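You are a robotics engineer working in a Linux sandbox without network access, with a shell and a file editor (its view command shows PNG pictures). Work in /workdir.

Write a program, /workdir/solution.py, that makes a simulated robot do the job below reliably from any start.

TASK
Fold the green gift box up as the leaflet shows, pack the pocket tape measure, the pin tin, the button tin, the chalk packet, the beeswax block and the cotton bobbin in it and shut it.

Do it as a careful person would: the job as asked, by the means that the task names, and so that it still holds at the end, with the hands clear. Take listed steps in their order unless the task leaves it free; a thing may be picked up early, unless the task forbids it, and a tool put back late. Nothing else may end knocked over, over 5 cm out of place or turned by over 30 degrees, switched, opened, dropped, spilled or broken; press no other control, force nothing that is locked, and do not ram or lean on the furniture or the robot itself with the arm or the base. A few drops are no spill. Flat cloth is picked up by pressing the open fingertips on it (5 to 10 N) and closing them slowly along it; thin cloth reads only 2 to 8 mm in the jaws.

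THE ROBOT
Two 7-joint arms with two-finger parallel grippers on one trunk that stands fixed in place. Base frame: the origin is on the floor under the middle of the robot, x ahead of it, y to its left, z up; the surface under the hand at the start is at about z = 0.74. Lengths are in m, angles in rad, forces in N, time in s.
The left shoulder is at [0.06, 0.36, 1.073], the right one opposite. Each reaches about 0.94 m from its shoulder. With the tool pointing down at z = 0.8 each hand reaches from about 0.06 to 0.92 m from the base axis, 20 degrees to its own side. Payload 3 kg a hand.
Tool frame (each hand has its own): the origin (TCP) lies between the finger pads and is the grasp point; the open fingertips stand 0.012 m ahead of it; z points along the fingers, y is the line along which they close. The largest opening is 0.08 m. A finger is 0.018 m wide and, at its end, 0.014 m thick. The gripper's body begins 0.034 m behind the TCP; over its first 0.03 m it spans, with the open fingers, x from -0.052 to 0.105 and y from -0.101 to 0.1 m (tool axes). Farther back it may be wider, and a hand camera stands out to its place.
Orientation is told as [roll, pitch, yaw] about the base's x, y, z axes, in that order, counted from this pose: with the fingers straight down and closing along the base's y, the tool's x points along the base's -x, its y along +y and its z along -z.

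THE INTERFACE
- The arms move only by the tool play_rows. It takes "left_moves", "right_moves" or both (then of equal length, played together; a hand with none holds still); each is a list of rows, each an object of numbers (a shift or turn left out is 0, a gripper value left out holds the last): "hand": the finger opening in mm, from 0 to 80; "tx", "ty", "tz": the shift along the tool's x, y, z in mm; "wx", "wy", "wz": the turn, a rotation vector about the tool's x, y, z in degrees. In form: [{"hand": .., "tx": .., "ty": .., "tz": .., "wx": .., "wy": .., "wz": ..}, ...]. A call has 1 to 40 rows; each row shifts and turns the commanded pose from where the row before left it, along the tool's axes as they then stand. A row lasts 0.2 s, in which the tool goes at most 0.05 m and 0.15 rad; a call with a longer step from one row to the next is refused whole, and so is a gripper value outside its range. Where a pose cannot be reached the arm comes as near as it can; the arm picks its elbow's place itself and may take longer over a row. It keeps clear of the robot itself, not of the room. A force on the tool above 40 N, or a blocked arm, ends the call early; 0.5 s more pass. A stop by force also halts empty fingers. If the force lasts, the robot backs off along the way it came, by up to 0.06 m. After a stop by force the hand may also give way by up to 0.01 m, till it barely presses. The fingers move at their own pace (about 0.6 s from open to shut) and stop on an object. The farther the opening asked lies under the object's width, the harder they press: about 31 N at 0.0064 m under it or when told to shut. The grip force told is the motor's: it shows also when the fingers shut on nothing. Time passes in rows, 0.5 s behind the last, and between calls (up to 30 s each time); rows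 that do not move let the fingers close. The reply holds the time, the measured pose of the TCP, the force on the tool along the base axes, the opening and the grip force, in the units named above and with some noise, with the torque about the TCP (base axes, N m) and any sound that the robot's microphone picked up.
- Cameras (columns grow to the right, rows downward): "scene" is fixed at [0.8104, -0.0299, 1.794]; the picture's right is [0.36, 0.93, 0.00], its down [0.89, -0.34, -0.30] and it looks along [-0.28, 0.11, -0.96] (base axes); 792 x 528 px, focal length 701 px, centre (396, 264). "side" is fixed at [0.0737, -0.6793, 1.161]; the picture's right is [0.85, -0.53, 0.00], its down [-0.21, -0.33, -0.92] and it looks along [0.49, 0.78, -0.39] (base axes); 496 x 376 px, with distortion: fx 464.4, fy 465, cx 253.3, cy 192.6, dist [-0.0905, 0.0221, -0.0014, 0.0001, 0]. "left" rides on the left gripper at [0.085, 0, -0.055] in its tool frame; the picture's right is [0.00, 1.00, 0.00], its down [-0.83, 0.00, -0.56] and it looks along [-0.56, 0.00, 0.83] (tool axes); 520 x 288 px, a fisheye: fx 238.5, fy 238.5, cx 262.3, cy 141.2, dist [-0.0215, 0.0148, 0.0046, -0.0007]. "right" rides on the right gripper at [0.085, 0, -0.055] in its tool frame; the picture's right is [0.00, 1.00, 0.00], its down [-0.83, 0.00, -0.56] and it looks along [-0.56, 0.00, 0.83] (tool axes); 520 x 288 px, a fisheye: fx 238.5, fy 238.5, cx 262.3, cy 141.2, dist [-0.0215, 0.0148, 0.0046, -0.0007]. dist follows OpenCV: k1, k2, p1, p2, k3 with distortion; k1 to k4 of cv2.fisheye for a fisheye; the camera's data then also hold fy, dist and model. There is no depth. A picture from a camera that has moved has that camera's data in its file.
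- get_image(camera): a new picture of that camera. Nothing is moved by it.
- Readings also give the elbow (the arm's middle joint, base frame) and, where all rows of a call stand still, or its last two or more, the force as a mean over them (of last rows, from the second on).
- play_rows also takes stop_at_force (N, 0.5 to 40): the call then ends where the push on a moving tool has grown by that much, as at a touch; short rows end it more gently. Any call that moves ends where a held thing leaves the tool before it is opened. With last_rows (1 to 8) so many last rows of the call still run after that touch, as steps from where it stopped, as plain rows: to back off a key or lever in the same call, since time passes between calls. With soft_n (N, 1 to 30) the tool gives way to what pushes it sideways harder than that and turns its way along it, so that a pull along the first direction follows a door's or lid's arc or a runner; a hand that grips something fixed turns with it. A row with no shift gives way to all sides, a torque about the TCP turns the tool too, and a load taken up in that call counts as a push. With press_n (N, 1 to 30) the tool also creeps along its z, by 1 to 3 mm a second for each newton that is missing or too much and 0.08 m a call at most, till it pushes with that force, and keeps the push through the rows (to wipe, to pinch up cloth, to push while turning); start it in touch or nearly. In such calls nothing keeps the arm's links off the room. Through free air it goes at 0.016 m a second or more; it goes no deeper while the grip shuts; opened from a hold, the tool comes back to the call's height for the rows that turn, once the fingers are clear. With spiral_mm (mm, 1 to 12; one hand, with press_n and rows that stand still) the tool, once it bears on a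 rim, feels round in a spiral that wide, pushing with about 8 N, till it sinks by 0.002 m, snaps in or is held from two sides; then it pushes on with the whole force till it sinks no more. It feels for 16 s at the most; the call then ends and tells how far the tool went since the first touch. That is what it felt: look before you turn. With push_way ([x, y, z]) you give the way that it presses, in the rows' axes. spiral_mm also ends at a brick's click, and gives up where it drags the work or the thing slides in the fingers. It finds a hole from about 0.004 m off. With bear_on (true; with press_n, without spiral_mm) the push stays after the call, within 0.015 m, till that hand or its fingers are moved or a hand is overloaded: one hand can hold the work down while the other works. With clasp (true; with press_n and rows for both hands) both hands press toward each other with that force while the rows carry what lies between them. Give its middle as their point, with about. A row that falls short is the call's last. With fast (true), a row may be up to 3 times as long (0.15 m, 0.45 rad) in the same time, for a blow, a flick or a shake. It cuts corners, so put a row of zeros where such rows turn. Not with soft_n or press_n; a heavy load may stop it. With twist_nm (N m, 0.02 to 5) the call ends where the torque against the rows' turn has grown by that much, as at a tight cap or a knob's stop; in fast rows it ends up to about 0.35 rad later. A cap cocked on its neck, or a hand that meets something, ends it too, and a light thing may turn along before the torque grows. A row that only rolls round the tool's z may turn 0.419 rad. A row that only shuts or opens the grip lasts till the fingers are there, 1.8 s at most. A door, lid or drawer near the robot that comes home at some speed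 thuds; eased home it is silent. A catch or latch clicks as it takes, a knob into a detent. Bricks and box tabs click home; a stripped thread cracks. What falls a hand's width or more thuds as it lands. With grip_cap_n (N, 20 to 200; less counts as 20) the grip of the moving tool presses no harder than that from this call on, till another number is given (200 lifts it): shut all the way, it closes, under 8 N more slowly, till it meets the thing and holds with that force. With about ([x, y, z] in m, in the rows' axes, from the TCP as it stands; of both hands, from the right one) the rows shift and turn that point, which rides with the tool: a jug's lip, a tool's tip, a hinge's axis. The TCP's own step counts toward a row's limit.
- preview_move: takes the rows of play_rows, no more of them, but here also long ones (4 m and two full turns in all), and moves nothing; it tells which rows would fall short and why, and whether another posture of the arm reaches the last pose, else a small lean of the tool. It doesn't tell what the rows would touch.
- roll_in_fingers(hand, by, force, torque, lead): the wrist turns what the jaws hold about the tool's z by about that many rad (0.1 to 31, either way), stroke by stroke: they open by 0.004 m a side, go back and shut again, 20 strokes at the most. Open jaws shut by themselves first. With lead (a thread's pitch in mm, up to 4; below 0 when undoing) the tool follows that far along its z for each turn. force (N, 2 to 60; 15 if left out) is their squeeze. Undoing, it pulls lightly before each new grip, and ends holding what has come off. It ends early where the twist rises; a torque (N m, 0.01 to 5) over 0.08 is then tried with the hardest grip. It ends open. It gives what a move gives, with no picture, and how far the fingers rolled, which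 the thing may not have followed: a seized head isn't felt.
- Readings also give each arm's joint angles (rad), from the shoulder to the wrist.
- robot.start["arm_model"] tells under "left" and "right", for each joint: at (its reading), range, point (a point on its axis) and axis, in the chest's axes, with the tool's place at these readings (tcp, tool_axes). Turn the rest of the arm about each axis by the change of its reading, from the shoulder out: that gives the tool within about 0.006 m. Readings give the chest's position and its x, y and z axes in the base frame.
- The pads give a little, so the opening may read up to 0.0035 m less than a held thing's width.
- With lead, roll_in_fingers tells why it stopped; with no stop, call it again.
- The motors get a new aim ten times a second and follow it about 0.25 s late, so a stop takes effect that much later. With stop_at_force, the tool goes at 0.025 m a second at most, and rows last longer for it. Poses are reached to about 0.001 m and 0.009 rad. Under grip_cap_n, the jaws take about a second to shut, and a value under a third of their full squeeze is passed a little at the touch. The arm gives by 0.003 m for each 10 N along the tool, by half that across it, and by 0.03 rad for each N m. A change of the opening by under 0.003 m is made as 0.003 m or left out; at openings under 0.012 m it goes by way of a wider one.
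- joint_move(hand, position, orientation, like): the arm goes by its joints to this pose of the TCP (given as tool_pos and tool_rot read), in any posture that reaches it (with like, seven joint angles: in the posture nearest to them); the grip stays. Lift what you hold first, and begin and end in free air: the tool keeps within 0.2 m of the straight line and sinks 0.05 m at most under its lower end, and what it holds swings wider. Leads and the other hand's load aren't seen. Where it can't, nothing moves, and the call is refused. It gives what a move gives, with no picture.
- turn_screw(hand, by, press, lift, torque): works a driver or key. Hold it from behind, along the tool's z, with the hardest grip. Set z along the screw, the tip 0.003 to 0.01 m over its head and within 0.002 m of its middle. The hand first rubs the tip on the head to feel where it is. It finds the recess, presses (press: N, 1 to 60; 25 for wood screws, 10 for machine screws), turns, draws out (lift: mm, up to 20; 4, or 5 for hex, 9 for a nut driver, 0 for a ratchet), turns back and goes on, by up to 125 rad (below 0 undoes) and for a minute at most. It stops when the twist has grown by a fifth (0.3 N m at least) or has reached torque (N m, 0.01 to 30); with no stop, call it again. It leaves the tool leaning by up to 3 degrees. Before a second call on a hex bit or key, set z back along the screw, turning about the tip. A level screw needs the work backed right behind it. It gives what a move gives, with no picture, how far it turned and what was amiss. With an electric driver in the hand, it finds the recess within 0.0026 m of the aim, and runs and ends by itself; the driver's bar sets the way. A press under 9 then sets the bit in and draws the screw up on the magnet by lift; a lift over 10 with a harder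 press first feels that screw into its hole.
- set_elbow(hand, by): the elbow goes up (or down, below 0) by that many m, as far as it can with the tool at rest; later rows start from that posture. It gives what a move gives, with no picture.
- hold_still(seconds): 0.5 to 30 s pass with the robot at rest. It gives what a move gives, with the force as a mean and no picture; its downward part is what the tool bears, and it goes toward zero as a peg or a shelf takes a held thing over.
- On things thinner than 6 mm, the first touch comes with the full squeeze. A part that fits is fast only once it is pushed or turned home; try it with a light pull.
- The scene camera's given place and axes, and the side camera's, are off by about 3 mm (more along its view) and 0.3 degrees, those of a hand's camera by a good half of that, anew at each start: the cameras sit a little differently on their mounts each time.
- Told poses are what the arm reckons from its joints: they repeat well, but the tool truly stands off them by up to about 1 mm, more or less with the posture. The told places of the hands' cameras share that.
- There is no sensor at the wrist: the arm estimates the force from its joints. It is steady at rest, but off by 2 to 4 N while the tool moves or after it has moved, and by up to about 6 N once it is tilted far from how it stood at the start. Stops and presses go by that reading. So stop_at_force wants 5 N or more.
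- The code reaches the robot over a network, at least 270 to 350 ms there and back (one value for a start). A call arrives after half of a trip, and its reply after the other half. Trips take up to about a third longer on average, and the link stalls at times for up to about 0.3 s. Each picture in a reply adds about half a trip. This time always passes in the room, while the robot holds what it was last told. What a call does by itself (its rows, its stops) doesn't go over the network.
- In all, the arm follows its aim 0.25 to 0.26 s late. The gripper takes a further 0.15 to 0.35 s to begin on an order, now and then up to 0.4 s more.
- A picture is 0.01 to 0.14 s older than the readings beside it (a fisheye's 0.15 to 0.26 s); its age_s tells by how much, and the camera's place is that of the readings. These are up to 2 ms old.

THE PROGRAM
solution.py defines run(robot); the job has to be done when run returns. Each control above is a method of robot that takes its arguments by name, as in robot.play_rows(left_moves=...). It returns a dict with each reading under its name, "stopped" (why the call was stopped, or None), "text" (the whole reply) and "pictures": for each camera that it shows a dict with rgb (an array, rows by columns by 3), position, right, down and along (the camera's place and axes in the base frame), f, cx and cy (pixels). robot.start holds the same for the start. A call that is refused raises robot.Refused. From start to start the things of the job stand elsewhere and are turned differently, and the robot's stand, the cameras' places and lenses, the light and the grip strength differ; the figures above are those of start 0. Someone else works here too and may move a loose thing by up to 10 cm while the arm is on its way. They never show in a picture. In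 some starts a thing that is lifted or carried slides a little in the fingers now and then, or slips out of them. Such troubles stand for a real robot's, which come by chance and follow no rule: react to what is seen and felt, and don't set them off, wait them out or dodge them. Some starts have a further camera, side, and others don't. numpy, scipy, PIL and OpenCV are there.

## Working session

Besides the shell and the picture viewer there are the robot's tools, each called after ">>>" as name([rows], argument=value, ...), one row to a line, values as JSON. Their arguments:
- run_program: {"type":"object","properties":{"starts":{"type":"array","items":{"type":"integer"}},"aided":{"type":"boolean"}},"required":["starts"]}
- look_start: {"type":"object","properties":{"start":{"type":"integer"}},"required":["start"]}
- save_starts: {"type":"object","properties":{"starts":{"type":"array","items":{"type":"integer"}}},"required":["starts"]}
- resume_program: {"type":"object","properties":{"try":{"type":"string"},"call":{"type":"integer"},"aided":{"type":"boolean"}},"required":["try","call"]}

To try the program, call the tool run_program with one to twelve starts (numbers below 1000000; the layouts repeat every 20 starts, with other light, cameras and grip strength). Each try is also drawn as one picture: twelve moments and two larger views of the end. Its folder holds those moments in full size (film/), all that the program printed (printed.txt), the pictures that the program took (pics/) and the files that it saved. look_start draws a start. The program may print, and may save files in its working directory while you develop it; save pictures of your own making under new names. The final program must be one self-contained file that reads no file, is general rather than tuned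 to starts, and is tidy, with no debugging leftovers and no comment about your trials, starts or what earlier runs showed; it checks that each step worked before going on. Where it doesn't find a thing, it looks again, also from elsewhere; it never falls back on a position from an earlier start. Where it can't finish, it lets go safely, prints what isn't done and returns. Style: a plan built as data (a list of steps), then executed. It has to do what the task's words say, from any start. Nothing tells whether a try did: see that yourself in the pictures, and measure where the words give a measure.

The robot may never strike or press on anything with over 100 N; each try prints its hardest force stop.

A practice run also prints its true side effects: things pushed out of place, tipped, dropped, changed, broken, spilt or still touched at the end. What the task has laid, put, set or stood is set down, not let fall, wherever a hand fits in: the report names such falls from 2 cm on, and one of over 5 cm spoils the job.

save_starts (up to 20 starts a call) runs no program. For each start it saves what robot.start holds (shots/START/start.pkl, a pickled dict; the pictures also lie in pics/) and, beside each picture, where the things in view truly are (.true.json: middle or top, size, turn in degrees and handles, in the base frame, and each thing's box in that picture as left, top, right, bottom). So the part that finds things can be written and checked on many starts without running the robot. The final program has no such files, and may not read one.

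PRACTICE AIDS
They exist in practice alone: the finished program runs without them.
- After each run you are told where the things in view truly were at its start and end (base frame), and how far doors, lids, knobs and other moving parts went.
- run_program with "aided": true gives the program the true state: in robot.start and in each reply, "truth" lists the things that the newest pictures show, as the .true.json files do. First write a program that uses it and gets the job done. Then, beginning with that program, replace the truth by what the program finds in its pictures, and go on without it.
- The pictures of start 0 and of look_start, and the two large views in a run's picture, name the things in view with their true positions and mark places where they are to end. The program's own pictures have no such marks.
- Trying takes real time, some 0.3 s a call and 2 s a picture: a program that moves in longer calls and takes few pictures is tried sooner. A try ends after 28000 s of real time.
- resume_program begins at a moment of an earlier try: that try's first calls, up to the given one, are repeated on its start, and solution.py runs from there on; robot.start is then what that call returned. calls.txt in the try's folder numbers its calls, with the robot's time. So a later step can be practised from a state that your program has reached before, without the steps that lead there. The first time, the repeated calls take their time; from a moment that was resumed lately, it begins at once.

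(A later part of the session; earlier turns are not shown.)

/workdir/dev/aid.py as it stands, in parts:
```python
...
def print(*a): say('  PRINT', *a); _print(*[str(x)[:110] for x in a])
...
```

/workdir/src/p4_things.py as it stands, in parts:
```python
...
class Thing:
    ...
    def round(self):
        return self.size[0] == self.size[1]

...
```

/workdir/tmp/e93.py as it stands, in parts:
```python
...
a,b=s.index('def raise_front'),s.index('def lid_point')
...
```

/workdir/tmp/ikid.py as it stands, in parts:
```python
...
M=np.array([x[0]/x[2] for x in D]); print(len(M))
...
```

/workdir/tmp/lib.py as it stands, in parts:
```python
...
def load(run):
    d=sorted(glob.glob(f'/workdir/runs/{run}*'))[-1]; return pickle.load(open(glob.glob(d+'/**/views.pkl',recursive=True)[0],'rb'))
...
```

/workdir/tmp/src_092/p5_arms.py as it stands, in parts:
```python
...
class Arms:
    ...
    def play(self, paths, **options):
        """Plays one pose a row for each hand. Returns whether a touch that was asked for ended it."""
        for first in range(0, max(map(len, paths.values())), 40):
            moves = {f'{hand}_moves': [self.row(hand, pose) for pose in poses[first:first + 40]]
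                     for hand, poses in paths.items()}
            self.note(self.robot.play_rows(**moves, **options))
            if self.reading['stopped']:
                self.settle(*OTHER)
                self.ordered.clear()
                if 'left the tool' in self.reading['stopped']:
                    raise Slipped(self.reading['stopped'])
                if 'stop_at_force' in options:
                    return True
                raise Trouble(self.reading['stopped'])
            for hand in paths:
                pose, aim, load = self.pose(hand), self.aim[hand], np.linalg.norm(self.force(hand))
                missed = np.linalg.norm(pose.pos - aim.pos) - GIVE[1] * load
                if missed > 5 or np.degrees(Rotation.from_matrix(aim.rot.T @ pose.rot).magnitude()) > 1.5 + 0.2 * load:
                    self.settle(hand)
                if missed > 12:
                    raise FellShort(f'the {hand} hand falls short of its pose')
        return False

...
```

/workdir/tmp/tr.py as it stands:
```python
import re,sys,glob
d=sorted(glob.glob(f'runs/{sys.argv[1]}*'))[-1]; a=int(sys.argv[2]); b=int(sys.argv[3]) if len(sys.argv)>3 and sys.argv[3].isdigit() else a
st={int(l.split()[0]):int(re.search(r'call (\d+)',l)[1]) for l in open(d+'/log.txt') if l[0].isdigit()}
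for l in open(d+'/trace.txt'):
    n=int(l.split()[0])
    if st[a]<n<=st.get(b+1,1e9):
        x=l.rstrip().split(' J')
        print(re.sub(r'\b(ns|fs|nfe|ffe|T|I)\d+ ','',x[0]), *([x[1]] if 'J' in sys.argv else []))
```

```bash
cd /workdir; python - <<'E'
import glob,cv2,numpy as np
for s in (500,502):
    L=[l.split() for l in open(f'runs/092_start{s}/calls.txt') if l[0].isdigit()]
    im=[i for i,l in enumerate(L) if l[3]=='get_image']
    pics=sorted(f for f in glob.glob(f'runs/092_start{s}/pics/*.png') if int(f.split('/')[-1][:3])>0)
    nm=dict(zip(im,[p.split('/')[-1][:-4] for p in pics]))
    j=[i for i,l in enumerate(L) if l[3]=='joint_move']
    print(s,' '.join(f"[{nm[k]}]" if k in nm else f"{L[k][3][:1]}{float(L[k][1])-float(L[k-1][1]):.1f}" for k in range(195,290)))
E
```

```text
500 p2.6 p3.2 p8.8 p1.7 h5.8 p3.4 p2.8 [245_right] p3.5 p1.8 p8.5 h5.8 p3.2 p2.9 [253_right] p2.7 p1.4 p2.6 j1.7 p2.0 p2.4 [260_right] p2.7 p1.5 p1.3 p1.0 p1.0 p2.2 [267_left] p5.2 p1.4 p2.6 p3.4 p8.9 p1.6 h5.8 p3.2 p2.7 [278_left] p4.4 p2.0 p8.1 h5.8 p3.2 p2.7 [286_left] p5.9 p1.4 p2.7 p3.2 p5.8 h2.9 p2.4 p4.4 [296_left] p3.4 p1.4 p2.0 p5.2 p3.4 [302_right] p4.3 p2.9 p2.6 p3.0 [308_left] p3.9 p1.5 p4.0 p4.0 p1.7 h3.8 p5.2 p2.3 p6.8 h5.8 p4.2 p2.3 p2.2 [323_left] p6.3 p1.4 p1.5 p4.0 [328_right] p3.6 [330_right] p3.3 [332_right] p3.0 [335_right] p3.2 [337_right] p2.9 [339_right]
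502 p3.5 p1.6 p1.3 p1.0 p2.2 [244_left] p3.3 p1.5 p2.6 p3.2 p8.9 p1.6 h5.9 p4.0 p2.6 [255_left] p6.2 p1.5 p2.6 p3.3 p5.8 h2.8 p2.5 p4.6 [265_left] p3.6 p1.4 p2.8 p4.9 j3.8 p3.0 [273_right] p4.4 p2.8 p2.9 p2.2 [278_left] p4.2 p1.5 p4.0 p4.0 p1.7 h3.8 p5.2 p2.2 p6.9 h5.9 p4.3 p2.2 p2.2 [294_left] p6.0 p1.5 p1.4 p4.0 [299_right] p4.5 [301_right] p2.0 p2.5 p2.6 p1.7 p4.6 p1.2 p1.9 p1.6 p1.2 p2.5 p2.4 p1.4 p1.9 [316_right] p6.4 [318_right] p2.0 p2.5 p2.8 p1.7 p4.9 p1.2 p1.9 p1.8 p1.3 p2.4 p2.4 p1.6 p2.0 [333_right] p4.3 [335_right] p2.1 p2.4 p2.7 p1.6 p3.8
```

```bash
cd /workdir; python - <<'E'
import cv2,numpy as np
ims=[]
for s,fs in ((500,'286_left 296_left 308_left 323_left'),(502,'255_left 265_left 278_left 294_left')):
    for f in fs.split():
        im=cv2.imread(f'runs/092_start{s}/pics/{f}.png'); im=np.uint8(255*(im/255)**0.75); cv2.putText(im,f'{s} {f}',(5,20),0,0.6,(0,255,255),2); ims.append(im)
cv2.imwrite('tmp/a.jpg',np.vstack([np.hstack([ims[i],ims[i+4]]) for i in range(4)]))
E
cat > tmp/s15.py <<'E'
import sys,re,glob
for r in sorted(sum([glob.glob('runs/'+a+'*') for a in sys.argv[1:]],[])):
    try:
        L=open(r+'/log.txt').read().split('\n')
        i=[k for k,l in enumerate(L) if l.startswith('15 raise')][0]
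    except Exception: continue
    j=([k for k,l in enumerate(L) if l.startswith('16 pack')]+[len(L)])[0]
    looks=[l for l in L[i:j] if ' look ' in l and "'fl'" in l]
    print(r[-12:],' | '.join(' '.join(x for x in l.split() if re.match(r'(d-?\d|B|L|fl)[\d.,/-]+',x)) for l in looks))
E
python tmp/s15.py 089 09
```

```text
089_start245 d-1.9,-3.3,-0.2 | d-1.8,-3.2,-0.3 fl48/52
089_start246 d-0.8,-0.8,0.2 | d-1.6,-0.6,-0.2 | d-1.2,-2.4,-0.0 fl39/54
089_start264 d-1.5,-1.4,-0.2 | d-1.3,-0.1,0.1 | d-0.4,-1.8,0.2 fl55/54
089_start266 d1.3,-1.8,0.2 | d0.9,-4.7,-0.3 | d0.8,-2.7,-0.4 fl51/54
089_start267 d1.5,-0.3,-0.3 | d1.2,-3.9,-0.2 fl38/53
089_start268 d-0.7,-0.9,0.4 | d0.0,-4.0,0.5 fl34/53
089_start271 d-0.1,-1.8,-0.1 | d0.7,-0.8,-0.2 fl54/52
089_start274 d-0.1,-0.5,0.1 | d-0.9,-2.4,-0.0 fl46/51
089_start281 d-0.3,-2.8,0.2 | d-0.2,-3.0,-0.4 | d-0.7,-1.8,-0.5 fl-0/54
089_start289 d-0.5,-0.9,-0.4 | d-0.2,-4.1,0.4 | d-0.1,-0.6,0.7 | d0.4,-0.9,-0.1 | d0.8,-3.5,-0.1 fl45/50
089_start293 d0.8,0.3,0.2 | d1.5,-1.5,0.4 | d1.0,-1.0,-0.4 | d0.6,-0.5,0.4 fl60/54
089_start296 d-0.5,-2.5,-0.4 | d-0.8,-2.8,-0.3 fl48/51
090_start400 d1.2,-0.4,-0.1 | d0.2,-1.4,-0.0 | d1.8,-4.4,-0.1 fl44/54
090_start401 d-1.4,-0.0,0.5 | d-1.3,1.7,-0.1 | d-1.7,1.4,-0.2 fl-3/54
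090_start403 d-1.2,-0.7,0.3 | d-1.6,0.2,-0.1 | d-0.7,-3.3,0.1 fl32/54
090_start406 d-0.9,-0.3,-0.5 | d0.2,-3.0,-0.3 fl46/51
090_start409 d-1.0,-1.8,-0.5 | d-0.9,-2.2,-0.6 | d-2.1,-2.0,-0.2 | d-1.4,-1.4,0.2 | d-1.1,-1.3,-0.2
090_start410 d-4.9,-3.9,-1.3 | d-4.8,-2.8,-0.8 | d-4.1,-4.4,-0.6 fl48/54
090_start412 d-1.0,0.1,0.1
090_start413 d0.4,0.5,0.3 | d2.8,-0.7,0.7 fl10/52
090_start415 d-0.8,-2.1,-0.3 | d-1.0,-1.5,0.5 | d-0.1,-2.5,0.4 fl31/49
090_start416 d-0.0,-0.6,-0.4
090_start417 d-2.0,-1.0,-0.7 | d-0.6,-2.2,-0.6 fl48/53
090_start419 d-0.6,0.2,-0.2 | d0.5,-0.3,0.5 | d1.0,-2.3,0.5 fl27/49
091_start422 d-0.8,-1.9,-0.1 | d-0.8,-2.6,-0.3 | d-2.5,-2.3,-0.6 fl16/20
091_start424 d-2.2,-1.9,-0.4 | d-1.9,-0.7,-0.0 | d-2.5,-1.6,-0.4 fl46/48
091_start425 d0.4,-1.7,0.5 | d0.7,-1.5,0.3 | d1.4,0.1,0.4 fl52/47
091_start426 d0.1,-1.7,-0.0 | d0.5,-2.1,-0.2 fl51/53
091_start427 d0.4,-1.7,-0.1 | d0.6,-0.6,0.2 | d-0.5,0.3,-0.2 fl8/8
091_start428 d0.0,-1.9,0.1 | d0.5,1.6,0.5 | d0.5,-1.6,0.3 fl51/53
091_start429 d-0.0,-1.9,0.3 | d-2.1,-2.9,-0.1 fl53/53 | d-1.6,-3.5,0.0 fl50/49
091_start431 d-1.7,-1.3,0.1 | d-1.1,0.3,0.3 fl-2/53
091_start432 d-1.1,-1.4,-0.0 | d-0.5,-1.5,-0.0 | d-1.1,-1.2,-0.1 fl25/28
091_start434 d0.4,0.5,-0.1 | d0.0,-1.8,-0.6 | d3.2,-0.4,0.1 fl52/54
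091_start438 d-1.8,-1.4,-0.2 | d-1.7,-2.3,-0.0 | d-2.7,-1.9,-0.8 fl37/40 | d-2.6,3.3,-0.8 fl16/26 | d-3.9,0.9,-1.0 fl4/21
```

View /workdir/tmp/a.jpg

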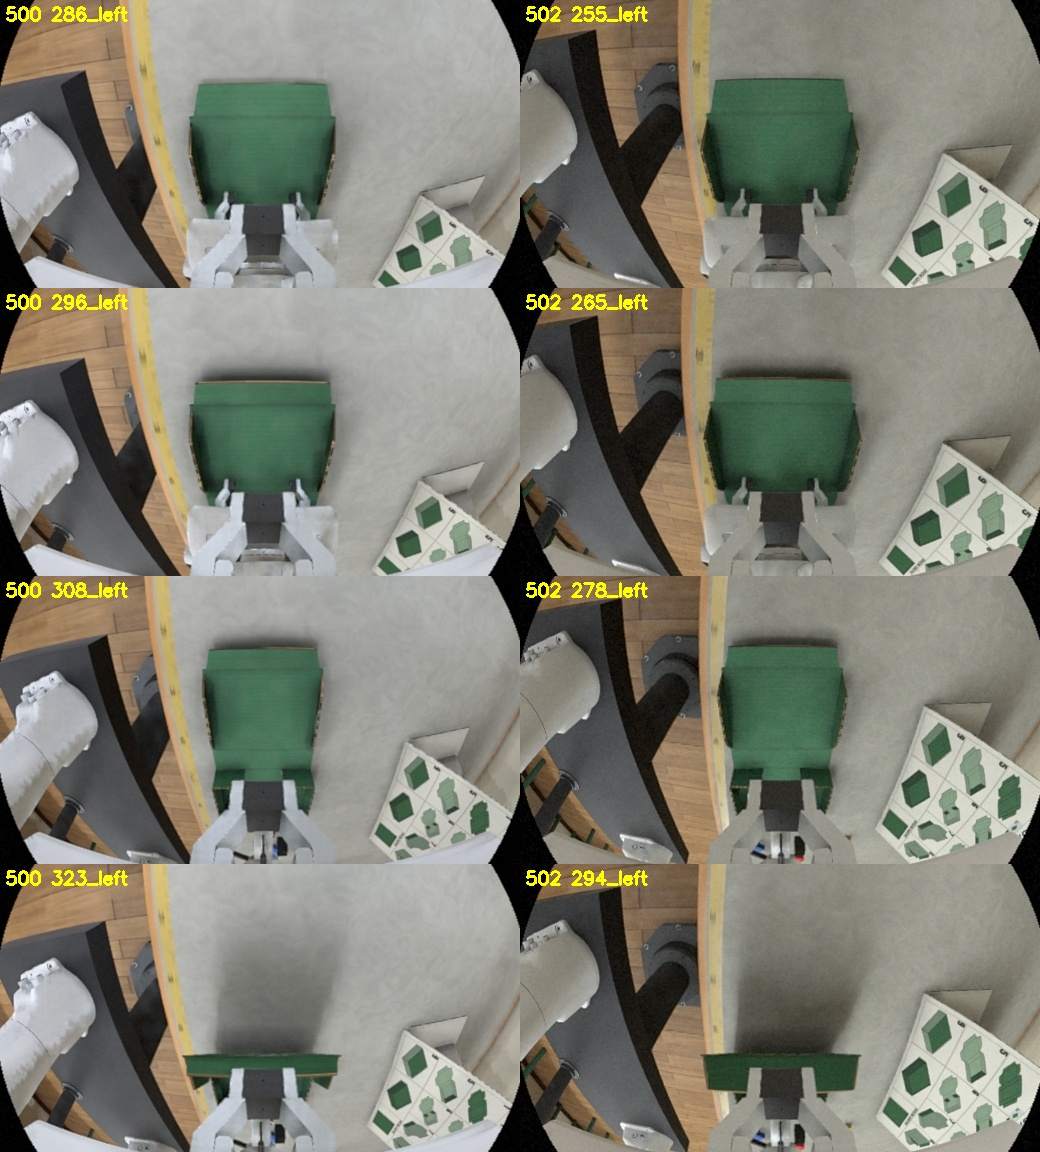

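```bash
cd /workdir; for r in 422 427 432 438; do echo == $r; sed -n '/^15 raise/,/^16 pack/p;/^22 shut/,$p' runs/091_start$r/log.txt | cut -c1-170 | sed 's/ns[0-9/]* fs[0-9/]* //; s/nfe[0-9/]* //; s/ffe[0-9/]* //'| head -24; done; python tmp/tr.py 091_start432 22 | cut -c1-160 | sed 's/nbe[0-9]* //; s/fbe[0-9]* //' | head -40;  python tmp/tr.py 091_start424 15 | cut -c1-160 | sed 's/nbe[0-9]* //; s/fbe[0-9]* //' | head -30
```

```text
== 422
15 raise the back wall call 266 t676 492,123,5
  look 271 r []  d-1.4,-0.8,-0.0 F89/90 T82/81 I98/98 fl25/26
  look 276 l ['B', 'fl']  d-0.8,-1.9,-0.1 nbe81/84 F89/90 T82/82 I98/99
  PRINT raise the back wall: test exception at call 286 row 9
  look 297 r []  d-1.9,-0.2,-0.4 F89/90 T82/81 I98/98 fl27/52
  look 302 l ['B', 'fl']  d-0.8,-2.6,-0.3 nbe81/85 F89/90 T82/82 I98/99
  ! 308  the right forearm leant on something, up to 25 N
  ! 309  the right forearm leant on something, up to 7 N
  look 313 l ['B', 'fl']  d-2.5,-2.3,-0.6 F89/90 T82/82 I98/98 fl16/20
16 pack the pocket tape measure call 313 t802 492,120,4
22 shut the lid call 410 t1013 490,122,4
  look 413 r []  d-1.1,-0.1,0.1 F88/90 T82/82 I98/98 fl16/20
  slide 426 5.2 d-1.6,-1.2,0.0 ns90/89 nbe82/90 fbe76/90 B45/90 L38/68 nw98/99 fw85/91 fl16/28
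  slide 428 1.7 d-1.5,-1.9,-0.0 ns90/89 nbe82/90 fbe76/90 B45/90 L38/70 nw98/99 fw85/91 fl16/28
  PRINT done
== 427
15 raise the back wall call 204 t544 533,49,7
  look 209 r []  d1.1,-0.1,-0.1 F88/90 T82/82 I98/97 fl27/27
  look 214 l ['B', 'fl']  d0.4,-1.7,-0.1 fbe80/84 F88/90 T82/82 I98/98
  PRINT raise the back wall: test exception at call 224 row 8
  look 235 r []  d1.2,-1.4,-0.4 F89/90 T82/82 I98/97 fl30/53
  look 240 l ['B', 'fl']  d0.6,-0.6,0.2 fbe81/84 F89/90 T82/83 I98/98
  ! 249  the right forearm leant on something, up to 18 N
  ! 250  the right forearm leant on something, up to 16 N
  ! 251  the right forearm leant on something, up to 15 N
  look 254 l ['B', 'fl']  d-0.5,0.3,-0.2 F89/90 T82/83 I98/98 fl8/8
16 pack the pocket tape measure call 254 t686 530,49,7
22 shut the lid call 351 t885 532,49,7
  look 354 r []  d1.2,-0.7,-0.2 F89/90 T82/83 I98/96 fl8/8
  ! 360 stopped in row 6 (left hand): the force on the tool passed its limit at 40 N 
  PRINT shut the lid: stopped in row 6 (left hand): the force on the tool passed its limit at 40 N (the readings are from after the stop); the commanded pose is now the m
  look 371 r []  d0.3,-1.6,-0.1 F89/89 T82/85 I98/94 fl8/8
  slide 385 5.7 d0.9,-2.2,-0.7 ns90/89 nbe83/90 fbe84/90 B45/90 L38/67 nw103/98 fw88/90 fl8/12
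  slide 387 1.6 d1.4,-1.8,-0.9 fs89/89 nbe83/90 fbe84/90 B45/90 L38/68 nw103/98 fw88/90 fl8/12
  PRINT shut the lid: the lid does not stay shut
  ! 404  heard: thud, thud, thud
  look 411 FAILED ()
  look 413 FAILED ()
  look 415 FAILED ()
  PRINT shut the lid: the box does not look as it should
== 432
15 raise the back wall call 220 t584 501,115,4
  look 225 r []  d-1.8,-0.2,-0.1 F89/90 T82/81 I98/98 fl28/29
  look 230 l ['B', 'fl']  d-1.1,-1.4,-0.0 nbe81/85 F89/90 T82/82 I98/99
  PRINT raise the back wall: test exception at call 238 row 2
  look 249 r []  d-1.8,0.4,-0.2 F89/90 T82/81 I98/98 fl28/53
  look 254 l ['B', 'fl']  d-0.5,-1.5,-0.0 nbe81/85 F89/90 T82/82 I98/99
  ! 263  the right forearm leant on something, up to 28 N
  ! 264  the right forearm leant on something, up to 28 N
  look 268 l ['B', 'fl']  d-1.1,-1.2,-0.1 F89/90 T82/82 I98/98 fl25/28
16 pack the pocket tape measure call 268 t717 502,114,4
22 shut the lid call 376 t942 500,115,4
  look 379 r []  d-1.3,-0.2,-0.5 F89/90 T82/82 I98/98 fl25/28
  slide 394 4.9 d-1.8,-1.0,-0.3 ns89/89 nbe82/90 fbe81/90 B45/90 L38/68 nw99/98 fw91/92 fl25/33
  slide 396 1.0 d-1.7,-1.0,-0.4 ns89/89 nbe82/90 fbe81/90 B45/90 L38/69 nw99/98 fw91/92 fl25/33
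  ! 404 stopped in row 5 (left hand): the force on the tool changed by as much as was asked; the commanded pose now lies on the row's line, as far along as th
  PRINT shut the lid: the lid does not stay shut
  look 417 r []  d-1.1,-0.0,-0.5 F89/89 T82/86 I98/94 L46/51 nw97/98 fl25/34 B53/51
  ! 426 stopped in row 4 (right hand): the force on the tool passed its limit at 40 N 
  PRINT shut the lid: stopped in row 4 (right hand): the force on the tool passed its limit at 40 N (the readings are from after the stop); the commanded pose is now the 
  look 437 r []  d-2.0,-0.5,0.2 F89/89 T82/88 I98/91 L46/51 nw97/98 fl25/34 B53/51
  ! 450 stopped in row 11 (left hand): the force on the tool passed its limit at 42 N 
  PRINT shut the lid: stopped in row 11 (left hand): the force on the tool passed its limit at 42 N (the readings are from after the stop); the commanded pose is now the 
  look 459 r []  d-1.9,1.0,0.4 F87/89 T82/89 I98/91 L50/51 nw98/98 fw92/91 fl25/34 B53/52
  ! 471 stopped in row 12 (left hand): the force on the tool passed its limit at 42 N 
== 438
15 raise the back wall call 277 t692 497,146,6
  look 282 r []  d-1.1,-0.9,0.2 F89/90 T82/82 I98/97 fl27/27
  look 287 l ['B', 'fl']  d-1.8,-1.4,-0.2 nbe80/85 F89/90 T82/82 I98/98
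  PRINT raise the back wall: test exception at call 295 row 9
  look 306 r []  d-1.0,-1.6,-0.0 F89/90 T82/82 I98/97 fl27/53
  look 311 l ['B', 'fl']  d-1.7,-2.3,-0.0 nbe80/85 F89/90 T82/82 I98/98
  ! 320 stopped in row 30 (right hand): the arm was blocked; the commanded pose is now the measured one the right forearm leant on something, up to 20 N
  PRINT raise the back wall: stopped in row 30 (right hand): the arm was blocked; the commanded pose is now the measured one
  look 331 r []  d-1.0,0.1,0.1 F88/90 T82/82 I98/97 fl52/40
  look 333 r []  d-0.2,-1.4,0.3 F92/90 T82/82 I98/97 nw90/91 fl52/40 B-0/36
  look 335 r []  d-1.5,-1.3,-0.1 F89/90 T82/82 I98/97 fl52/40
  look 340 l ['B', 'fl']  d-2.7,-1.9,-0.8 F89/90 T82/83 I98/98 fl37/40
  ! 346 stopped in row 30 (right hand): the arm was blocked; the commanded pose is now the measured one the right forearm leant on something, up to 25 N
  PRINT raise the back wall: stopped in row 30 (right hand): the arm was blocked; the commanded pose is now the measured one
  look 357 r []  d-0.9,-1.3,-0.4 F89/90 T82/82 I98/97 fl37/26
  look 362 l ['B', 'fl']  d-2.6,3.3,-0.8 F89/90 T82/83 I98/98 fl16/26
  ! 368  the right forearm leant on something, up to 6 N
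  look 373 l ['B', 'fl']  d-3.9,0.9,-1.0 F89/90 T82/83 I98/98 fl4/21
16 pack the pocket tape measure call 373 t935 511,107,3
22 shut the lid call 503 t1189 512,105,3
  look 506 r []  d-0.9,-1.4,0.2 F89/90 T82/82 I98/97 fl4/21
  slide 520 4.2 d0.0,-2.6,0.1 ns89/89 nbe82/90 fbe83/90 B45/90 L38/68 nw92/91 fw91/91 fl4/28
  slide 522 2.1 d-0.7,-2.6,0.2 ns89/89 nbe82/90 fbe83/90 B45/90 L38/69 nw92/91 fw91/91 fl4/28
  slide 524 2.0 d-1.1,-2.5,0.2 ns89/89 nbe82/90 fbe83/90 B45/90 L38/69 nw92/91 fw91/91 fl4/28
377 t945 501,115 F90 L[-0,420,200]F1,-0,1w0e1 R[2,-20,169]F3,2,-0w0e0
378 t946 501,115 F90 fl28 L[-0,420,200]F1,-0,0w0e0 R[-0,-78,200]F-0,0,-1w0e0
380 t950 501,115 F90 L[-2,421,200]F1,-0,1w0e0 R[-0,-77,70]F2,0,-4w80e0
381 t951 501,115 F90 L[-2,421,200]F1,-0,1w0e0 R[-0,-77,68]F-2,-0,10w80e5
382 t952 501,115 F90 L[-2,421,200]F2,-0,1w0e0 R[-0,-76,68]F-3,-1,14w80e7
383 t953 501,115 F90 L[-2,421,200]F2,-0,1w0e0 R[-0,-76,68]F-3,-1,14w80e8
384 t954 501,115 F90 L[-2,421,200]F1,-0,1w0e1 R[-0,-76,68]F-3,-1,16w80e9
385 t958 501,115 F90 fl28 L[-0,339,212]F-1,1,1w0e1 R[-0,-76,68]F-3,-1,16w80e9
386 t960 501,114 F90 L4 nw98 fl58 B38 L[-0,248,97]F-3,3,2w0e0 R[-0,-76,68]F-3,-1,17w80e9
387 t967 501,114 F90 L25 nw98 fl33 B91 L[0,45,170]F-1,2,0w0e1 R[0,-76,68]F-3,-1,16w80e9
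388 t972 501,114 F90 B90 L26 L[-0,97,113]F-2,1,2w80e0 R[0,-76,68]F-3,-2,16w80e9
389 t974 502,114 F90 B90 L35 L[0,85,106]F-2,2,2w80e0 R[0,-76,68]F-3,-1,16w80e9
390 t976 502,114 F90 B90 L35 L[0,85,106]F-1,2,1w80e1 R[0,-76,68]F-3,-1,16w80e9
391 t979 502,114 B90 L35 nw98 fw92 fl33 L[0,85,106]F-2,2,2w80e1 R[-1,-226,89]F2,-0,-3w80e1
392 t981 502,114 B90 L35 nw98 fw92 fl33 L[0,85,106]F-2,1,3w80e1 R[-1,-190,151]F2,0,-2w55e1
393 t985 502,111 B90 L68 nw98 fw92 fl33 L[0,55,69]F-2,3,3w80e1 R[0,-190,151]F1,-1,-2w0e1
395 t988 502,110 B90 L69 nw98 fw92 fl33 L[1,57,69]F-1,1,2w74e1 R[-1,-185,151]F1,-1,-2w0e1
397 t992 502,110 F89 B90 L69 fl33 L[0,58,69]F-2,1,2w74e1 R[-1,-111,107]F-0,0,-1w0e1
398 t997 502,110 F90 B86 L78 fl82 L[0,60,69]F-1,7,1w75e1 R[1,-82,86]F-0,-7,1w0e4
399 t998 502,110 F89 B86 L78 fl82 L[1,59,68]F-1,8,2w75e2 R[1,-83,84]F-1,-7,9w0e7
400 t1000 502,110 F89 B86 L78 fl82 L[1,58,67]F-2,9,3w75e3 R[2,-85,80]F-1,-7,11w0e8
401 t1002 502,110 F90 B88 L76 fl86 L[1,56,69]F-6,10,16w74e4 R[1,-88,72]F0,-12,1w0e7
402 t1004 502,109 F89 B90 L78 fl45 L[0,53,64]F-0,1,2w74e1 R[-0,-106,77]F0,-0,-3w0e2
403 t1006 502,109 B90 L78 nw98 fw92 L[0,53,64]F-1,1,2w74e1 R[-1,-215,136]F1,0,-4w0e2
404 t1008 502,108 B90 L87 nw98 fw92 L[1,49,63]F-2,0,4w74e6 R[-1,-215,136]F0,0,-4w0e2
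405 t1009 502,108 B90 L87 nw98 fw92 L[1,49,62]F-0,-1,4w74e0 R[-1,-215,136]F0,-0,-5w0e0
406 t1011 502,108 B86 L76 nw98 fw92 L[-1,60,81]F-2,1,1w74e2 R[-1,-215,136]F0,1,-6w0e0
407 t1013 502,108 F89 L51 nw98 fw92 fl34 B51 L[1,62,241]F-0,1,0w74e4 R[-1,-215,136]F1,-0,-4w0e0
408 t1014 502,108 F89 L51 nw98 fw92 fl34 B51 L[1,62,251]F-0,2,1w74e4 R[-1,-215,136]F1,0,-4w0e0
409 t1016 502,108 F89 L51 nw98 fw92 fl34 B51 L[8,161,250]F-1,1,0w74e3 R[-1,-215,136]F0,0,-4w0e0
410 t1018 502,108 F89 L51 nw98 fw92 fl34 B51 L[8,161,250]F-1,0,0w74e3 R[-0,-215,148]F1,0,-6w0e1
411 t1020 502,108 B51 L51 nw98 fw92 fl34 L[8,161,250]F-1,1,-0w74e3 R[-7,-316,200]F-0,2,-4w0e1
412 t1024 502,108 F89 L51 fl34 B51 L[-23,416,276]F-0,1,-0w74e5 R[-7,-315,200]F1,1,-3w0e0
413 t1026 502,108 F89 L51 nw98 fw92 fl34 B51 L[-24,416,275]F-0,1,0w74e0 R[-73,-355,280]F1,0,-1w0e1
414 t1028 502,108 F89 L51 nw98 fw92 fl34 B51 L[-24,416,276]F-0,1,0w74e0 R[-72,-355,280]F3,1,-1w0e1
415 t1031 502,108 F89 B51 L51 nw98 fw92 fl34 L[-1,420,200]F-0,0,0w0e1 R[-73,-355,280]F2,2,-2w0e1
416 t1034 502,108 F89 L51 nw98 fl34 B51 L[-1,420,200]F-1,0,1w0e0 R[-2,-78,200]F3,0,-1w0e2
418 t1038 502,108 F89 L[-3,421,200]F-1,0,1w0e0 R[-0,-77,70]F1,1,-3w80e1
419 t1039 502,108 F90 L[-3,421,200]F-1,0,1w0e0 R[-0,-76,68]F-1,-0,6w79e5
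420 t1041 502,108 F90 L[-3,421,200]F-1,0,1w0e0 R[-0,-76,68]F-2,0,14w79e8
213 t577 495,104 nw100 fw92 fl28 L[-1,331,189]F-1,1,1w0e1 R[-2,155,29]F2,-1,0w80e1
214 t579 495,104 nw100 fw92 fl28 L[-1,331,189]F-1,1,1w0e1 R[-1,155,119]F2,-1,-1w80e1
215 t581 495,104 nw100 fw92 fl28 L[0,420,200]F-2,1,-1w0e0 R[-1,155,119]F2,0,0w80e1
216 t584 495,104 F90 fl28 L[0,420,200]F-1,1,-2w0e0 R[0,-78,200]F1,1,-1w0e0
218 t589 495,104 F90 L[-1,421,200]F-2,1,-1w0e0 R[-0,-77,73]F0,1,-0w40e1
219 t592 495,104 F90 L[-0,420,200]F-2,1,-1w0e0 R[-0,-76,27]F2,-0,-0w40e1
220 t594 495,106 F90 L[-0,421,200]F-2,1,-2w0e0 R[-0,-76,27]F2,-0,-0w9e1
221 t597 495,106 F90 L[1,330,260]F-2,3,-1w0e1 R[0,-76,27]F1,1,-0w9e1
223 t601 495,105 F90 fl28 L[-0,350,102]F-2,1,-1w0e1 R[0,-77,27]F1,-0,-1w9e1
224 t603 495,105 F90 fl28 L[0,344,20]F-3,2,-2w0e0 R[1,-77,27]F1,-0,-1w9e1
225 t607 496,104 F90 L7 fl70 B4 L[0,295,49]F-1,6,0w0e1 R[0,-78,28]F1,-4,-0w9e1
226 t611 495,104 F90 nw100 fl91 L[1,296,13]F-2,3,0w0e1 R[0,-78,28]F-1,-2,-1w9e1
227 t613 495,103 F90 nw100 fl93 L[0,294,13]F-1,7,-1w0e2 R[1,-79,27]F1,-5,-0w9e1
228 t617 495,103 F90 nw100 fl93 L[0,294,13]F-1,7,-1w0e2 R[1,-79,27]F1,-6,0w9e2
229 t622 495,106 F90 L13 nw100 fl42 B26 L[1,264,106]F1,2,-2w0e1 R[1,-77,28]F2,-1,-0w9e1
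230 t624 495,105 F90 L14 nw100 fl54 B24 L[0,243,91]F1,3,2w0e0 R[0,-77,28]F1,-1,-0w9e1
231 t628 495,106 F90 L13 nw100 fl53 B56 L[-0,182,154]F0,2,-1w0e1 R[0,-77,28]F1,-1,-1w9e1
232 t629 495,106 F90 L12 nw100 fl53 B55 L[-0,182,154]F0,1,-0w0e1 R[-0,-77,27]F2,-0,-1w9e1
233 t630 495,106 F90 L12 nw100 fl53 B58 L[0,182,166]F1,2,-1w0e1 R[-0,-76,27]F2,-1,-1w9e0
234 t632 495,106 F90 fl53 L[-2,281,201]F0,1,-1w0e2 R[-0,-76,27]F1,-0,-0w9e0
235 t635 495,106 F90 fl53 L[-2,281,201]F0,1,-1w0e2 R[-0,-76,27]F1,-0,-0w27e0
236 t636 495,106 F90 fl53 L[-2,281,201]F0,1,-1w0e2 R[0,-77,40]F1,-1,-1w27e1
237 t638 495,106 F90 nw100 fw92 fl53 B12 L[-1,281,200]F-0,0,-1w0e2 R[3,-176,201]F0,-0,-1w27e1
238 t642 495,106 F90 fl53 L[-51,414,281]F-1,-0,-1w0e2 R[3,-176,201]F0,-0,-1w27e1
239 t647 495,106 F90 nw100 fw92 fl53 B12 L[-52,414,281]F-2,1,-1w0e1 R[-33,-354,281]F1,-1,-1w27e2
240 t649 495,106 F90 nw100 fw92 fl53 B12 L[-52,414,281]F-1,2,-1w0e1 R[-34,-355,280]F2,1,-0w27e3
241 t651 495,106 F90 B13 nw100 fw92 fl53 L[-0,420,200]F-1,1,-2w0e0 R[-34,-355,280]F1,1,-0w27e0
242 t654 495,106 F90 fl53 L[-1,420,200]F-2,1,0w0e0 R[-1,-77,201]F1,-0,-0w0e1
244 t658 495,106 F90 L[2,417,200]F-0,1,-1w0e0 R[0,-77,74]F2,-1,1w40e0
245 t661 495,106 F90 L[2,417,200]F0,1,-1w0e0 R[0,-77,28]F1,-1,-0w40e0
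```

```bash
cd /workdir; cat > tmp/w3.py <<'E'
import glob,json,cv2,numpy as np,sys
ims=[]
for r in sorted(glob.glob('runs/'+sys.argv[1]+'*')):
    fs=sorted(glob.glob(r+'/pics/*_left.json')); fs=[f for f in fs if int(f.split('/')[-1][:3])>200 and json.load(open(f))['position'][2]>1.045]
    if not fs: continue
    im=cv2.imread(fs[-1][:-5]+'.png')[130:,140:380]; im=cv2.resize(np.uint8(255*(im/255)**0.7),None,fx=1.3,fy=1.3); cv2.putText(im,r[-3:]+' '+fs[-1][-13:-10]+f' {len(fs)}',(5,20),0,0.6,(0,255,255),2); ims.append(im)
while len(ims)%4: ims.append(ims[0]*0)
top=np.vstack([np.hstack(ims[i:i+4]) for i in range(0,len(ims),4)])
cv2.imwrite('tmp/a.jpg',top)
E
python tmp/w3.py 092; grep -n "joint_move" runs/092_start500/calls.txt | head -3; sed -n 232,262p runs/092_start500/calls.txt | tr '\n' ';' | sed 's/play_rows/p/g'; ls runs/092_start500/film
```

```text
20:20 41.3 s joint_move
49:49 110.5 s joint_move
162:162 411.9 s joint_move
232 602.1 s p;233 604.8 s p;234 605.1 s get_image;235 609.5 s p;236 611.5 s p;237 619.6 s p;238 625.4 s hold_still;239 628.6 s p;240 631.3 s p;241 631.6 s get_image;242 637.5 s p;243 638.9 s p;244 641.6 s p;245 644.8 s p;246 650.6 s p;247 653.5 s hold_still;248 655.9 s p;249 660.3 s p;250 660.6 s get_image;251 664.0 s p;252 665.4 s p;253 667.4 s p;254 672.6 s p;255 676.0 s p;256 676.3 s get_image;257 680.6 s p;258 683.5 s p;259 686.1 s p;260 689.1 s p;261 689.4 s get_image;262 693.3 s p;00_0s.png
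01_41s.png
02_80s.png
03_122s.png
04_178s.png
05_252s.png
06_326s.png
07_459s.png
08_645s.png
09_803s.png
10_940s.png
11_1067s.png
```

View /workdir/tmp/a.jpg

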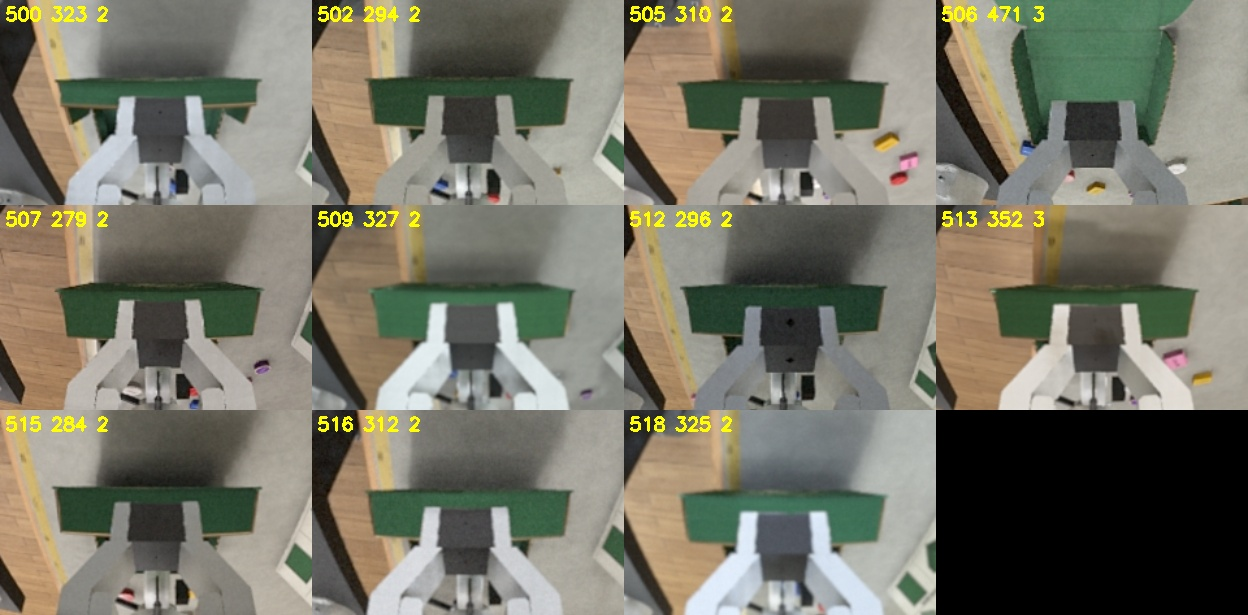

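```bash
cd /workdir; cat > tmp/s15b.py <<'E'
import sys,re,glob,pickle,numpy as np
from scipy.spatial.transform import Rotation as R
S=pickle.load(open(sorted(glob.glob('shots/*/start.pkl'))[0],'rb')); M=S['arm_model']['right']
def fk(q):
    J=M['joints'] if isinstance(M,dict) and 'joints' in M else M
    Rm,t=np.eye(3),np.zeros(3); pts=[];axs=[]
    for j,a in zip(J,q):
        p=Rm@j['point']+t; ax=Rm@j['axis']; pts.append(p); axs.append(ax)
        r=R.from_rotvec(ax*(a-j['at'])).as_matrix(); Rm,t=r@Rm,r@(t-p)+p
    c=np.array([0,0,1.073])
    return (np.array(pts)+c)*1000,np.array(axs),(Rm@M['tcp']+t+c)*1000
if __name__=='__main__':
  for r in sorted(sum([glob.glob('runs/'+a+'*') for a in sys.argv[1:]],[])):
    try: L=open(r+'/log.txt').read(); T=open(r+'/trace.txt').read().split('\n')
    except Exception: continue
    seen=None
    for l in T:
        m=re.search(r'R\[-?\d,-7\d,2\d\]F\S*w(8|9|10)e',l)
        if m and 'nw' in l and ' J' in l:
            q=[float(x) for x in l.split(' J')[1].split('/')[1].split(',')]
            if seen is None or abs(np.subtract(q,seen)).max()>0.1:
                seen=q; p,a,t=fk(q); n=int(l.split()[0])
                print(r[-12:],n,l.split()[2],q,'wrist',(p[5]-t).round(),'elbow',p[3].round(),'ax6',a[5].round(2),'HIT' if any(f'! {k} ' in x and 'forearm' in x for x in L.split('\n') for k in range(n,n+16)) else '')
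  p,a,t=fk((-0.33, -0.44, 0.6, 2.59, 0.3, 0.95, -1.53)); print(p.round(),t)
E
python tmp/s15b.py 091; diff tmp/src_091/p5_arms.py src/p5_arms.py
```

```text
10c10
<         'right': ((450, -250, 1020), 90, (1.01, -0.48, -0.72, 2.59, -0.38, 0.97, -1.0))}      # joint angles, elbow out
---
>         'right': ((450, -250, 1020), 90, (-0.33, -0.44, 0.6, 2.59, 0.3, 0.95, -1.53))}        # joint angles
120c120
<         """Draws the arm back, and swings its elbow out so that the forearm keeps off the other arm."""
---
>         """Draws the arm back into a posture from which it works with its elbow out, away from the other arm."""Traceback (most recent call last):
  File "/workdir/tmp/s15b.py", line 22, in <module>
    seen=q; p,a,t=fk(q); n=int(l.split()[0])
                  ~~^^^
  File "/workdir/tmp/s15b.py", line 8, in fk
    p=Rm@j['point']+t; ax=Rm@j['axis']; pts.append(p); axs.append(ax)
         ~^^^^^^^^^
TypeError: string indices must be integers, not 'str'
```

```bash
cd /workdir; python - <<'E'
import pickle,glob
S=pickle.load(open(sorted(glob.glob('shots/*/start.pkl'))[0],'rb')); print(S['arm_model']['right'])
E
ls tmp/*.py | tr '\n' ' '; grep -l "arm_model" tmp/*.py dev/*.py
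```

```text
{'at': [0.03648, -0.25011, 0.07522, 2.42409, 0.02234, 0.96691, 0.09721], 'range': [[-2.86234, 2.86234], [-1.72788, 1.72788], [-2.86234, 2.86234], [0.10472, 3.03687], [-2.86234, 2.86234], [-0.57596, 3.12414], [-3.64774, 2.07694]], 'point': [[0.06, -0.36, 0.0], [0.06, -0.36, 0.0], [-0.0182, -0.3629, 0.3062], [0.0613, -0.3537, 0.3265], [0.4223, -0.3169, 0.1764], [0.4223, -0.3169, 0.1764], [0.5099, -0.3084, 0.0694]], 'axis': [[0.0, 0.0, 1.0], [-0.0365, 0.9993, 0.0], [-0.2474, -0.009, 0.9689], [-0.1092, 0.9938, -0.0186], [0.8194, 0.0794, -0.5677], [-0.0966, 0.9953, -0.0002], [0.0001, -0.0002, -1.0]], 'slides': [False, False, False, False, False, False, False], 'tcp': [0.5099, -0.3084, -0.0306], 'tool_axes': [[-1.0, 0.0004, -0.0001], [0.0004, 1.0, -0.0002], [0.0001, -0.0002, -1.0]]}
tmp/around.py tmp/b1.py tmp/b2.py tmp/bench.py tmp/bite.py tmp/cg.py tmp/e.py tmp/e1.py tmp/e2.py tmp/e3.py tmp/e91.py tmp/e92.py tmp/e93.py tmp/ed.py tmp/f.py tmp/f2.py tmp/fake.py tmp/fam.py tmp/final_092.py tmp/final_try.py tmp/fl.py tmp/fl2.py tmp/g2.py tmp/ikid.py tmp/k1.py tmp/k2.py tmp/k3.py tmp/k4.py tmp/lay.py tmp/lf.py tmp/lf2.py tmp/lib.py tmp/maps.py tmp/mont.py tmp/pack.py tmp/pk.py tmp/pl.py tmp/q.py tmp/res.py tmp/room.py tmp/s12.py tmp/s15.py tmp/s15b.py tmp/s8.py tmp/s8b.py tmp/sh2.py tmp/shares.py tmp/stops.py tmp/sw.py tmp/t1.py tmp/t2.py tmp/t3.py tmp/t4.py tmp/tr.py tmp/v.py tmp/w1.py tmp/w2.py tmp/w3.py tmp/w4.py tmp/w5.py tmp/w6.py tmp/s15b.py
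dev/kin.py
```

```bash
cd /workdir; python - <<'E'
s=open('tmp/s15b.py').read()
s=s.replace("""    J=M['joints'] if isinstance(M,dict) and 'joints' in M else M
""","""    J=[dict(point=np.array(p),axis=np.array(a),at=t) for p,a,t in zip(M['point'],M['axis'],M['at'])]
""").replace("Rm@M['tcp']","Rm@np.array(M['tcp'])")
open('tmp/s15b.py','w').write(s)
E
python tmp/s15b.py 091; cat dev/kin.py | head -50; cat tmp/ikid.py | head -40
```

```text
091_start422 280 493,122 [1.31, 0.76, -0.55, 1.97, 0.68, 0.61, 0.22] wrist [-83. -25. 208.] elbow [ 171. -112. 1254.] ax6 [-0.3   0.95 -0.  ] 
091_start424 226 495,104 [0.5, 0.63, 0.21, 2.07, -0.27, 0.47, 0.94] wrist [-53. -70. 207.] elbow [ 272. -224. 1281.] ax6 [-0.79  0.61  0.  ] 
091_start424 251 495,107 [1.32, 0.73, -0.56, 2.03, 0.7, 0.58, 0.29] wrist [-85. -23. 207.] elbow [ 168. -116. 1262.] ax6 [-0.27  0.96 -0.  ] HIT
091_start425 285 527,108 [1.29, 0.79, -0.59, 1.93, 0.73, 0.64, 0.28] wrist [-86. -22. 207.] elbow [ 180. -111. 1247.] ax6 [-0.23  0.97  0.01] HIT
091_start426 260 442,157 [0.28, 0.74, 0.54, 2.0, -0.67, 0.59, 1.14] wrist [-24. -84. 207.] elbow [ 303. -246. 1259.] ax6 [-0.96  0.29  0.  ] 
091_start427 218 531,49 [0.06, 0.72, 0.52, 2.02, -0.65, 0.57, 0.91] wrist [-45. -76. 207.] elbow [ 319. -303. 1263.] ax6 [-0.86  0.51  0.  ] 
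091_start427 247 531,50 [1.24, 0.76, -0.62, 2.01, 0.78, 0.62, -0.03] wrist [-87.  -9. 207.] elbow [ 192. -124. 1256.] ax6 [-0.09  1.    0.01] HIT
091_start428 216 435,132 [0.64, 0.59, 0.17, 2.15, -0.21, 0.43, 0.95] wrist [-46. -72. 208.] elbow [ 247. -203. 1290.] ax6 [-0.83  0.56  0.01] 
091_start429 278 488,129 [0.29, 0.72, 0.45, 1.99, -0.57, 0.56, 1.11] wrist [-37. -80. 207.] elbow [ 303. -250. 1262.] ax6 [-0.91  0.42  0.  ] 
091_start429 301 492,119 [1.34, 0.75, -0.57, 2.0, 0.71, 0.61, 0.28] wrist [-82. -24. 208.] elbow [ 164. -111. 1257.] ax6 [-0.28  0.96 -0.  ] HIT
091_start431 198 512,98 [0.29, 0.69, 0.38, 2.0, -0.49, 0.53, 1.0] wrist [-48. -76. 206.] elbow [ 301. -256. 1268.] ax6 [-0.85  0.53 -0.01] 
091_start432 234 502,115 [0.43, 0.68, 0.29, 1.99, -0.36, 0.52, 0.9] wrist [-49. -74. 207.] elbow [ 287. -230. 1269.] ax6 [-0.83  0.56  0.  ] 
091_start432 259 503,113 [1.33, 0.78, -0.59, 1.96, 0.72, 0.64, 0.19] wrist [-82. -21. 208.] elbow [ 169. -108. 1249.] ax6 [-0.26  0.96 -0.01] HIT
091_start434 294 444,141 [1.37, 0.68, -0.5, 2.08, 0.63, 0.54, 0.41] wrist [-80. -34. 208.] elbow [ 150. -118. 1273.] ax6 [-0.4   0.92 -0.  ] 
091_start438 292 499,145 [1.32, 0.81, -0.56, 1.88, 0.68, 0.65, 0.23] wrist [-84. -29. 207.] elbow [ 171. -102. 1240.] ax6 [-0.33  0.94 -0.  ] 
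[[  60. -360. 1073.]
 [  60. -360. 1073.]
 [ -67. -316. 1359.]
 [   6. -292. 1388.]
 [ 362. -252. 1227.]
 [ 362. -252. 1227.]
 [ 449. -248. 1119.]] [ 448.51789824 -248.4456197  1019.01373314]
import numpy as np,pickle
from scipy.spatial.transform import Rotation as Rot
def rod(a,t):
    K=np.array([[0,-a[2],a[1]],[a[2],0,-a[0]],[-a[1],a[0],0]]); return np.eye(3)+np.sin(t)*K+(1-np.cos(t))*K@K
class Arm:
    def __init__(s,start,h):
        m=start['arm_model'][h]; c=np.array(start['chest position'])
        s.at=np.array(m['at']); s.rng=np.array(m['range']); s.pt=np.array(m['point'])+c; s.ax=np.array(m['axis']); s.ax/=np.linalg.norm(s.ax,axis=1)[:,None]
        s.tcp=np.array(m['tcp'])+c; s.R=np.array(m['tool_axes']).T
    def fk(s,q):
        R=np.eye(3); t=np.zeros(3); P=[];A=[]
        for i in range(7):
            P.append(R@s.pt[i]+t); A.append(R@s.ax[i])
            Ri=rod(s.ax[i],q[i]-s.at[i]); t=t+R@(s.pt[i]-Ri@s.pt[i]); R=R@Ri
        return R@s.tcp+t,R@s.R,np.array(P),np.array(A)
    def ik(s,q,p,R,it=30):
        q=q.copy()
        for _ in range(it):
            p0,R0,P,A=s.fk(q); e=np.r_[p-p0,Rot.from_matrix(R@R0.T).as_rotvec()*0.3]
            if np.linalg.norm(e)<1e-4: break
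            J=np.vstack([np.cross(A,p0-P).T,A.T*0.3])
            free=np.ones(7)
            for k in range(3):
                Jf=J*free; dq=Jf.T@np.linalg.solve(Jf@Jf.T+1e-4*np.eye(6),e)
                bad=(q+dq<s.rng[:,0])|(q+dq>s.rng[:,1])
                if not (bad&(free>0)).any(): break
                free[bad]=0
            q=np.clip(q+dq*min(1,0.3/max(1e-9,abs(dq).max())),s.rng[:,0],s.rng[:,1])
        return q,np.linalg.norm(e)
    def follow(s,q,p,R,n=12):
        p0,R0,_,_=s.fk(q); rv=Rot.from_matrix(R0.T@R).as_rotvec()
        for k in range(1,n+1): q,e=s.ik(q,p0+(p-p0)*k/n,R0@Rot.from_rotvec(rv*k/n).as_matrix())
        return q,e
    def caps(s,q):
        p,R,P,A=s.fk(q); x,y,z=R.T
        return {'upper':(P[0],P[3],.065),'fore':(P[3],P[4],.06),'w6':(P[4]-A[5]*.06,P[4]+A[5]*.06,.05),'w7':(p-z*.25,p-z*.12,.048),
                'hand':(p-z*.07-y*.075,p-z*.07+y*.075,.035),'cam':(p-z*.065,p-z*.065+x*.09,.025),'fing':(p,p-z*.04,.02)}
def segd(a,b,c,d):
    t=np.linspace(0,1,15)[:,None]; X=a+(b-a)*t; v=d-c; u=np.clip((X-c)@v/(v@v+1e-12),0,1)[:,None]
    return np.linalg.norm(X-c-v*u,axis=1).min()
def gap(c1,c2):
    return min((segd(a[0],a[1],b[0],b[1])-a[2]-b[2],k,l) for k,a in c1.items() for l,b in c2.items())
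import sys,glob,numpy as np
sys.path.insert(0,'tmp'); sys.path.insert(0,'dev'); import sw
from scipy.spatial.transform import Rotation as Rot
D=[]
for d in sorted(glob.glob('runs/084*')):
    R=list(sw.rows(d))
    for (n0,a,_),(n1,b,_) in zip(R,R[1:]):
        for i,h in enumerate(('left','right')):
            q0,q1=np.array(a[i]),np.array(b[i]); dq=q1-q0
            if 0.12<np.linalg.norm(dq)<0.7:
                q=(q0+q1)/2; A_=sw.ARM[h]
                if min((q-A_.rng[:,0]).min(),(A_.rng[:,1]-q).min())<0.25: continue
                p,Rm,P,A=A_.fk(q); J=np.vstack([np.cross(A,p-P).T,A.T]); n=np.linalg.svd(J)[2][-1]
                e0,e1=A_.fk(q0)[2][3],A_.fk(q1)[2][3]; en=A_.fk(q+1e-4*n)[2][3]-P[3]; en/=np.linalg.norm(en)
                D.append((n*dq,(e1-e0)@en,np.linalg.norm(dq),sw.swivel(h,q1)[0]-sw.swivel(h,q0)[0],np.linalg.norm(e1-e0)))
M=np.array([x[0]/x[2] for x in D]); print(len(M))
print('minnorm resid',np.median(abs(M.sum(1))), 'elbow-null share',np.median([abs(x[1])/max(x[4],1e-3) for x in D]),'swivel',np.median([abs(x[3]) for x in D]))
from scipy.optimize import least_squares
r=least_squares(lambda w:np.r_[M@np.exp(w)/np.sqrt((np.exp(2*w)).mean()),0.001*w],np.zeros(7),loss='soft_l1',f_scale=0.02); w=np.exp(r.x); w/=np.sqrt((w**2).mean()); print(w.round(2),np.median(abs(M@w)))
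```

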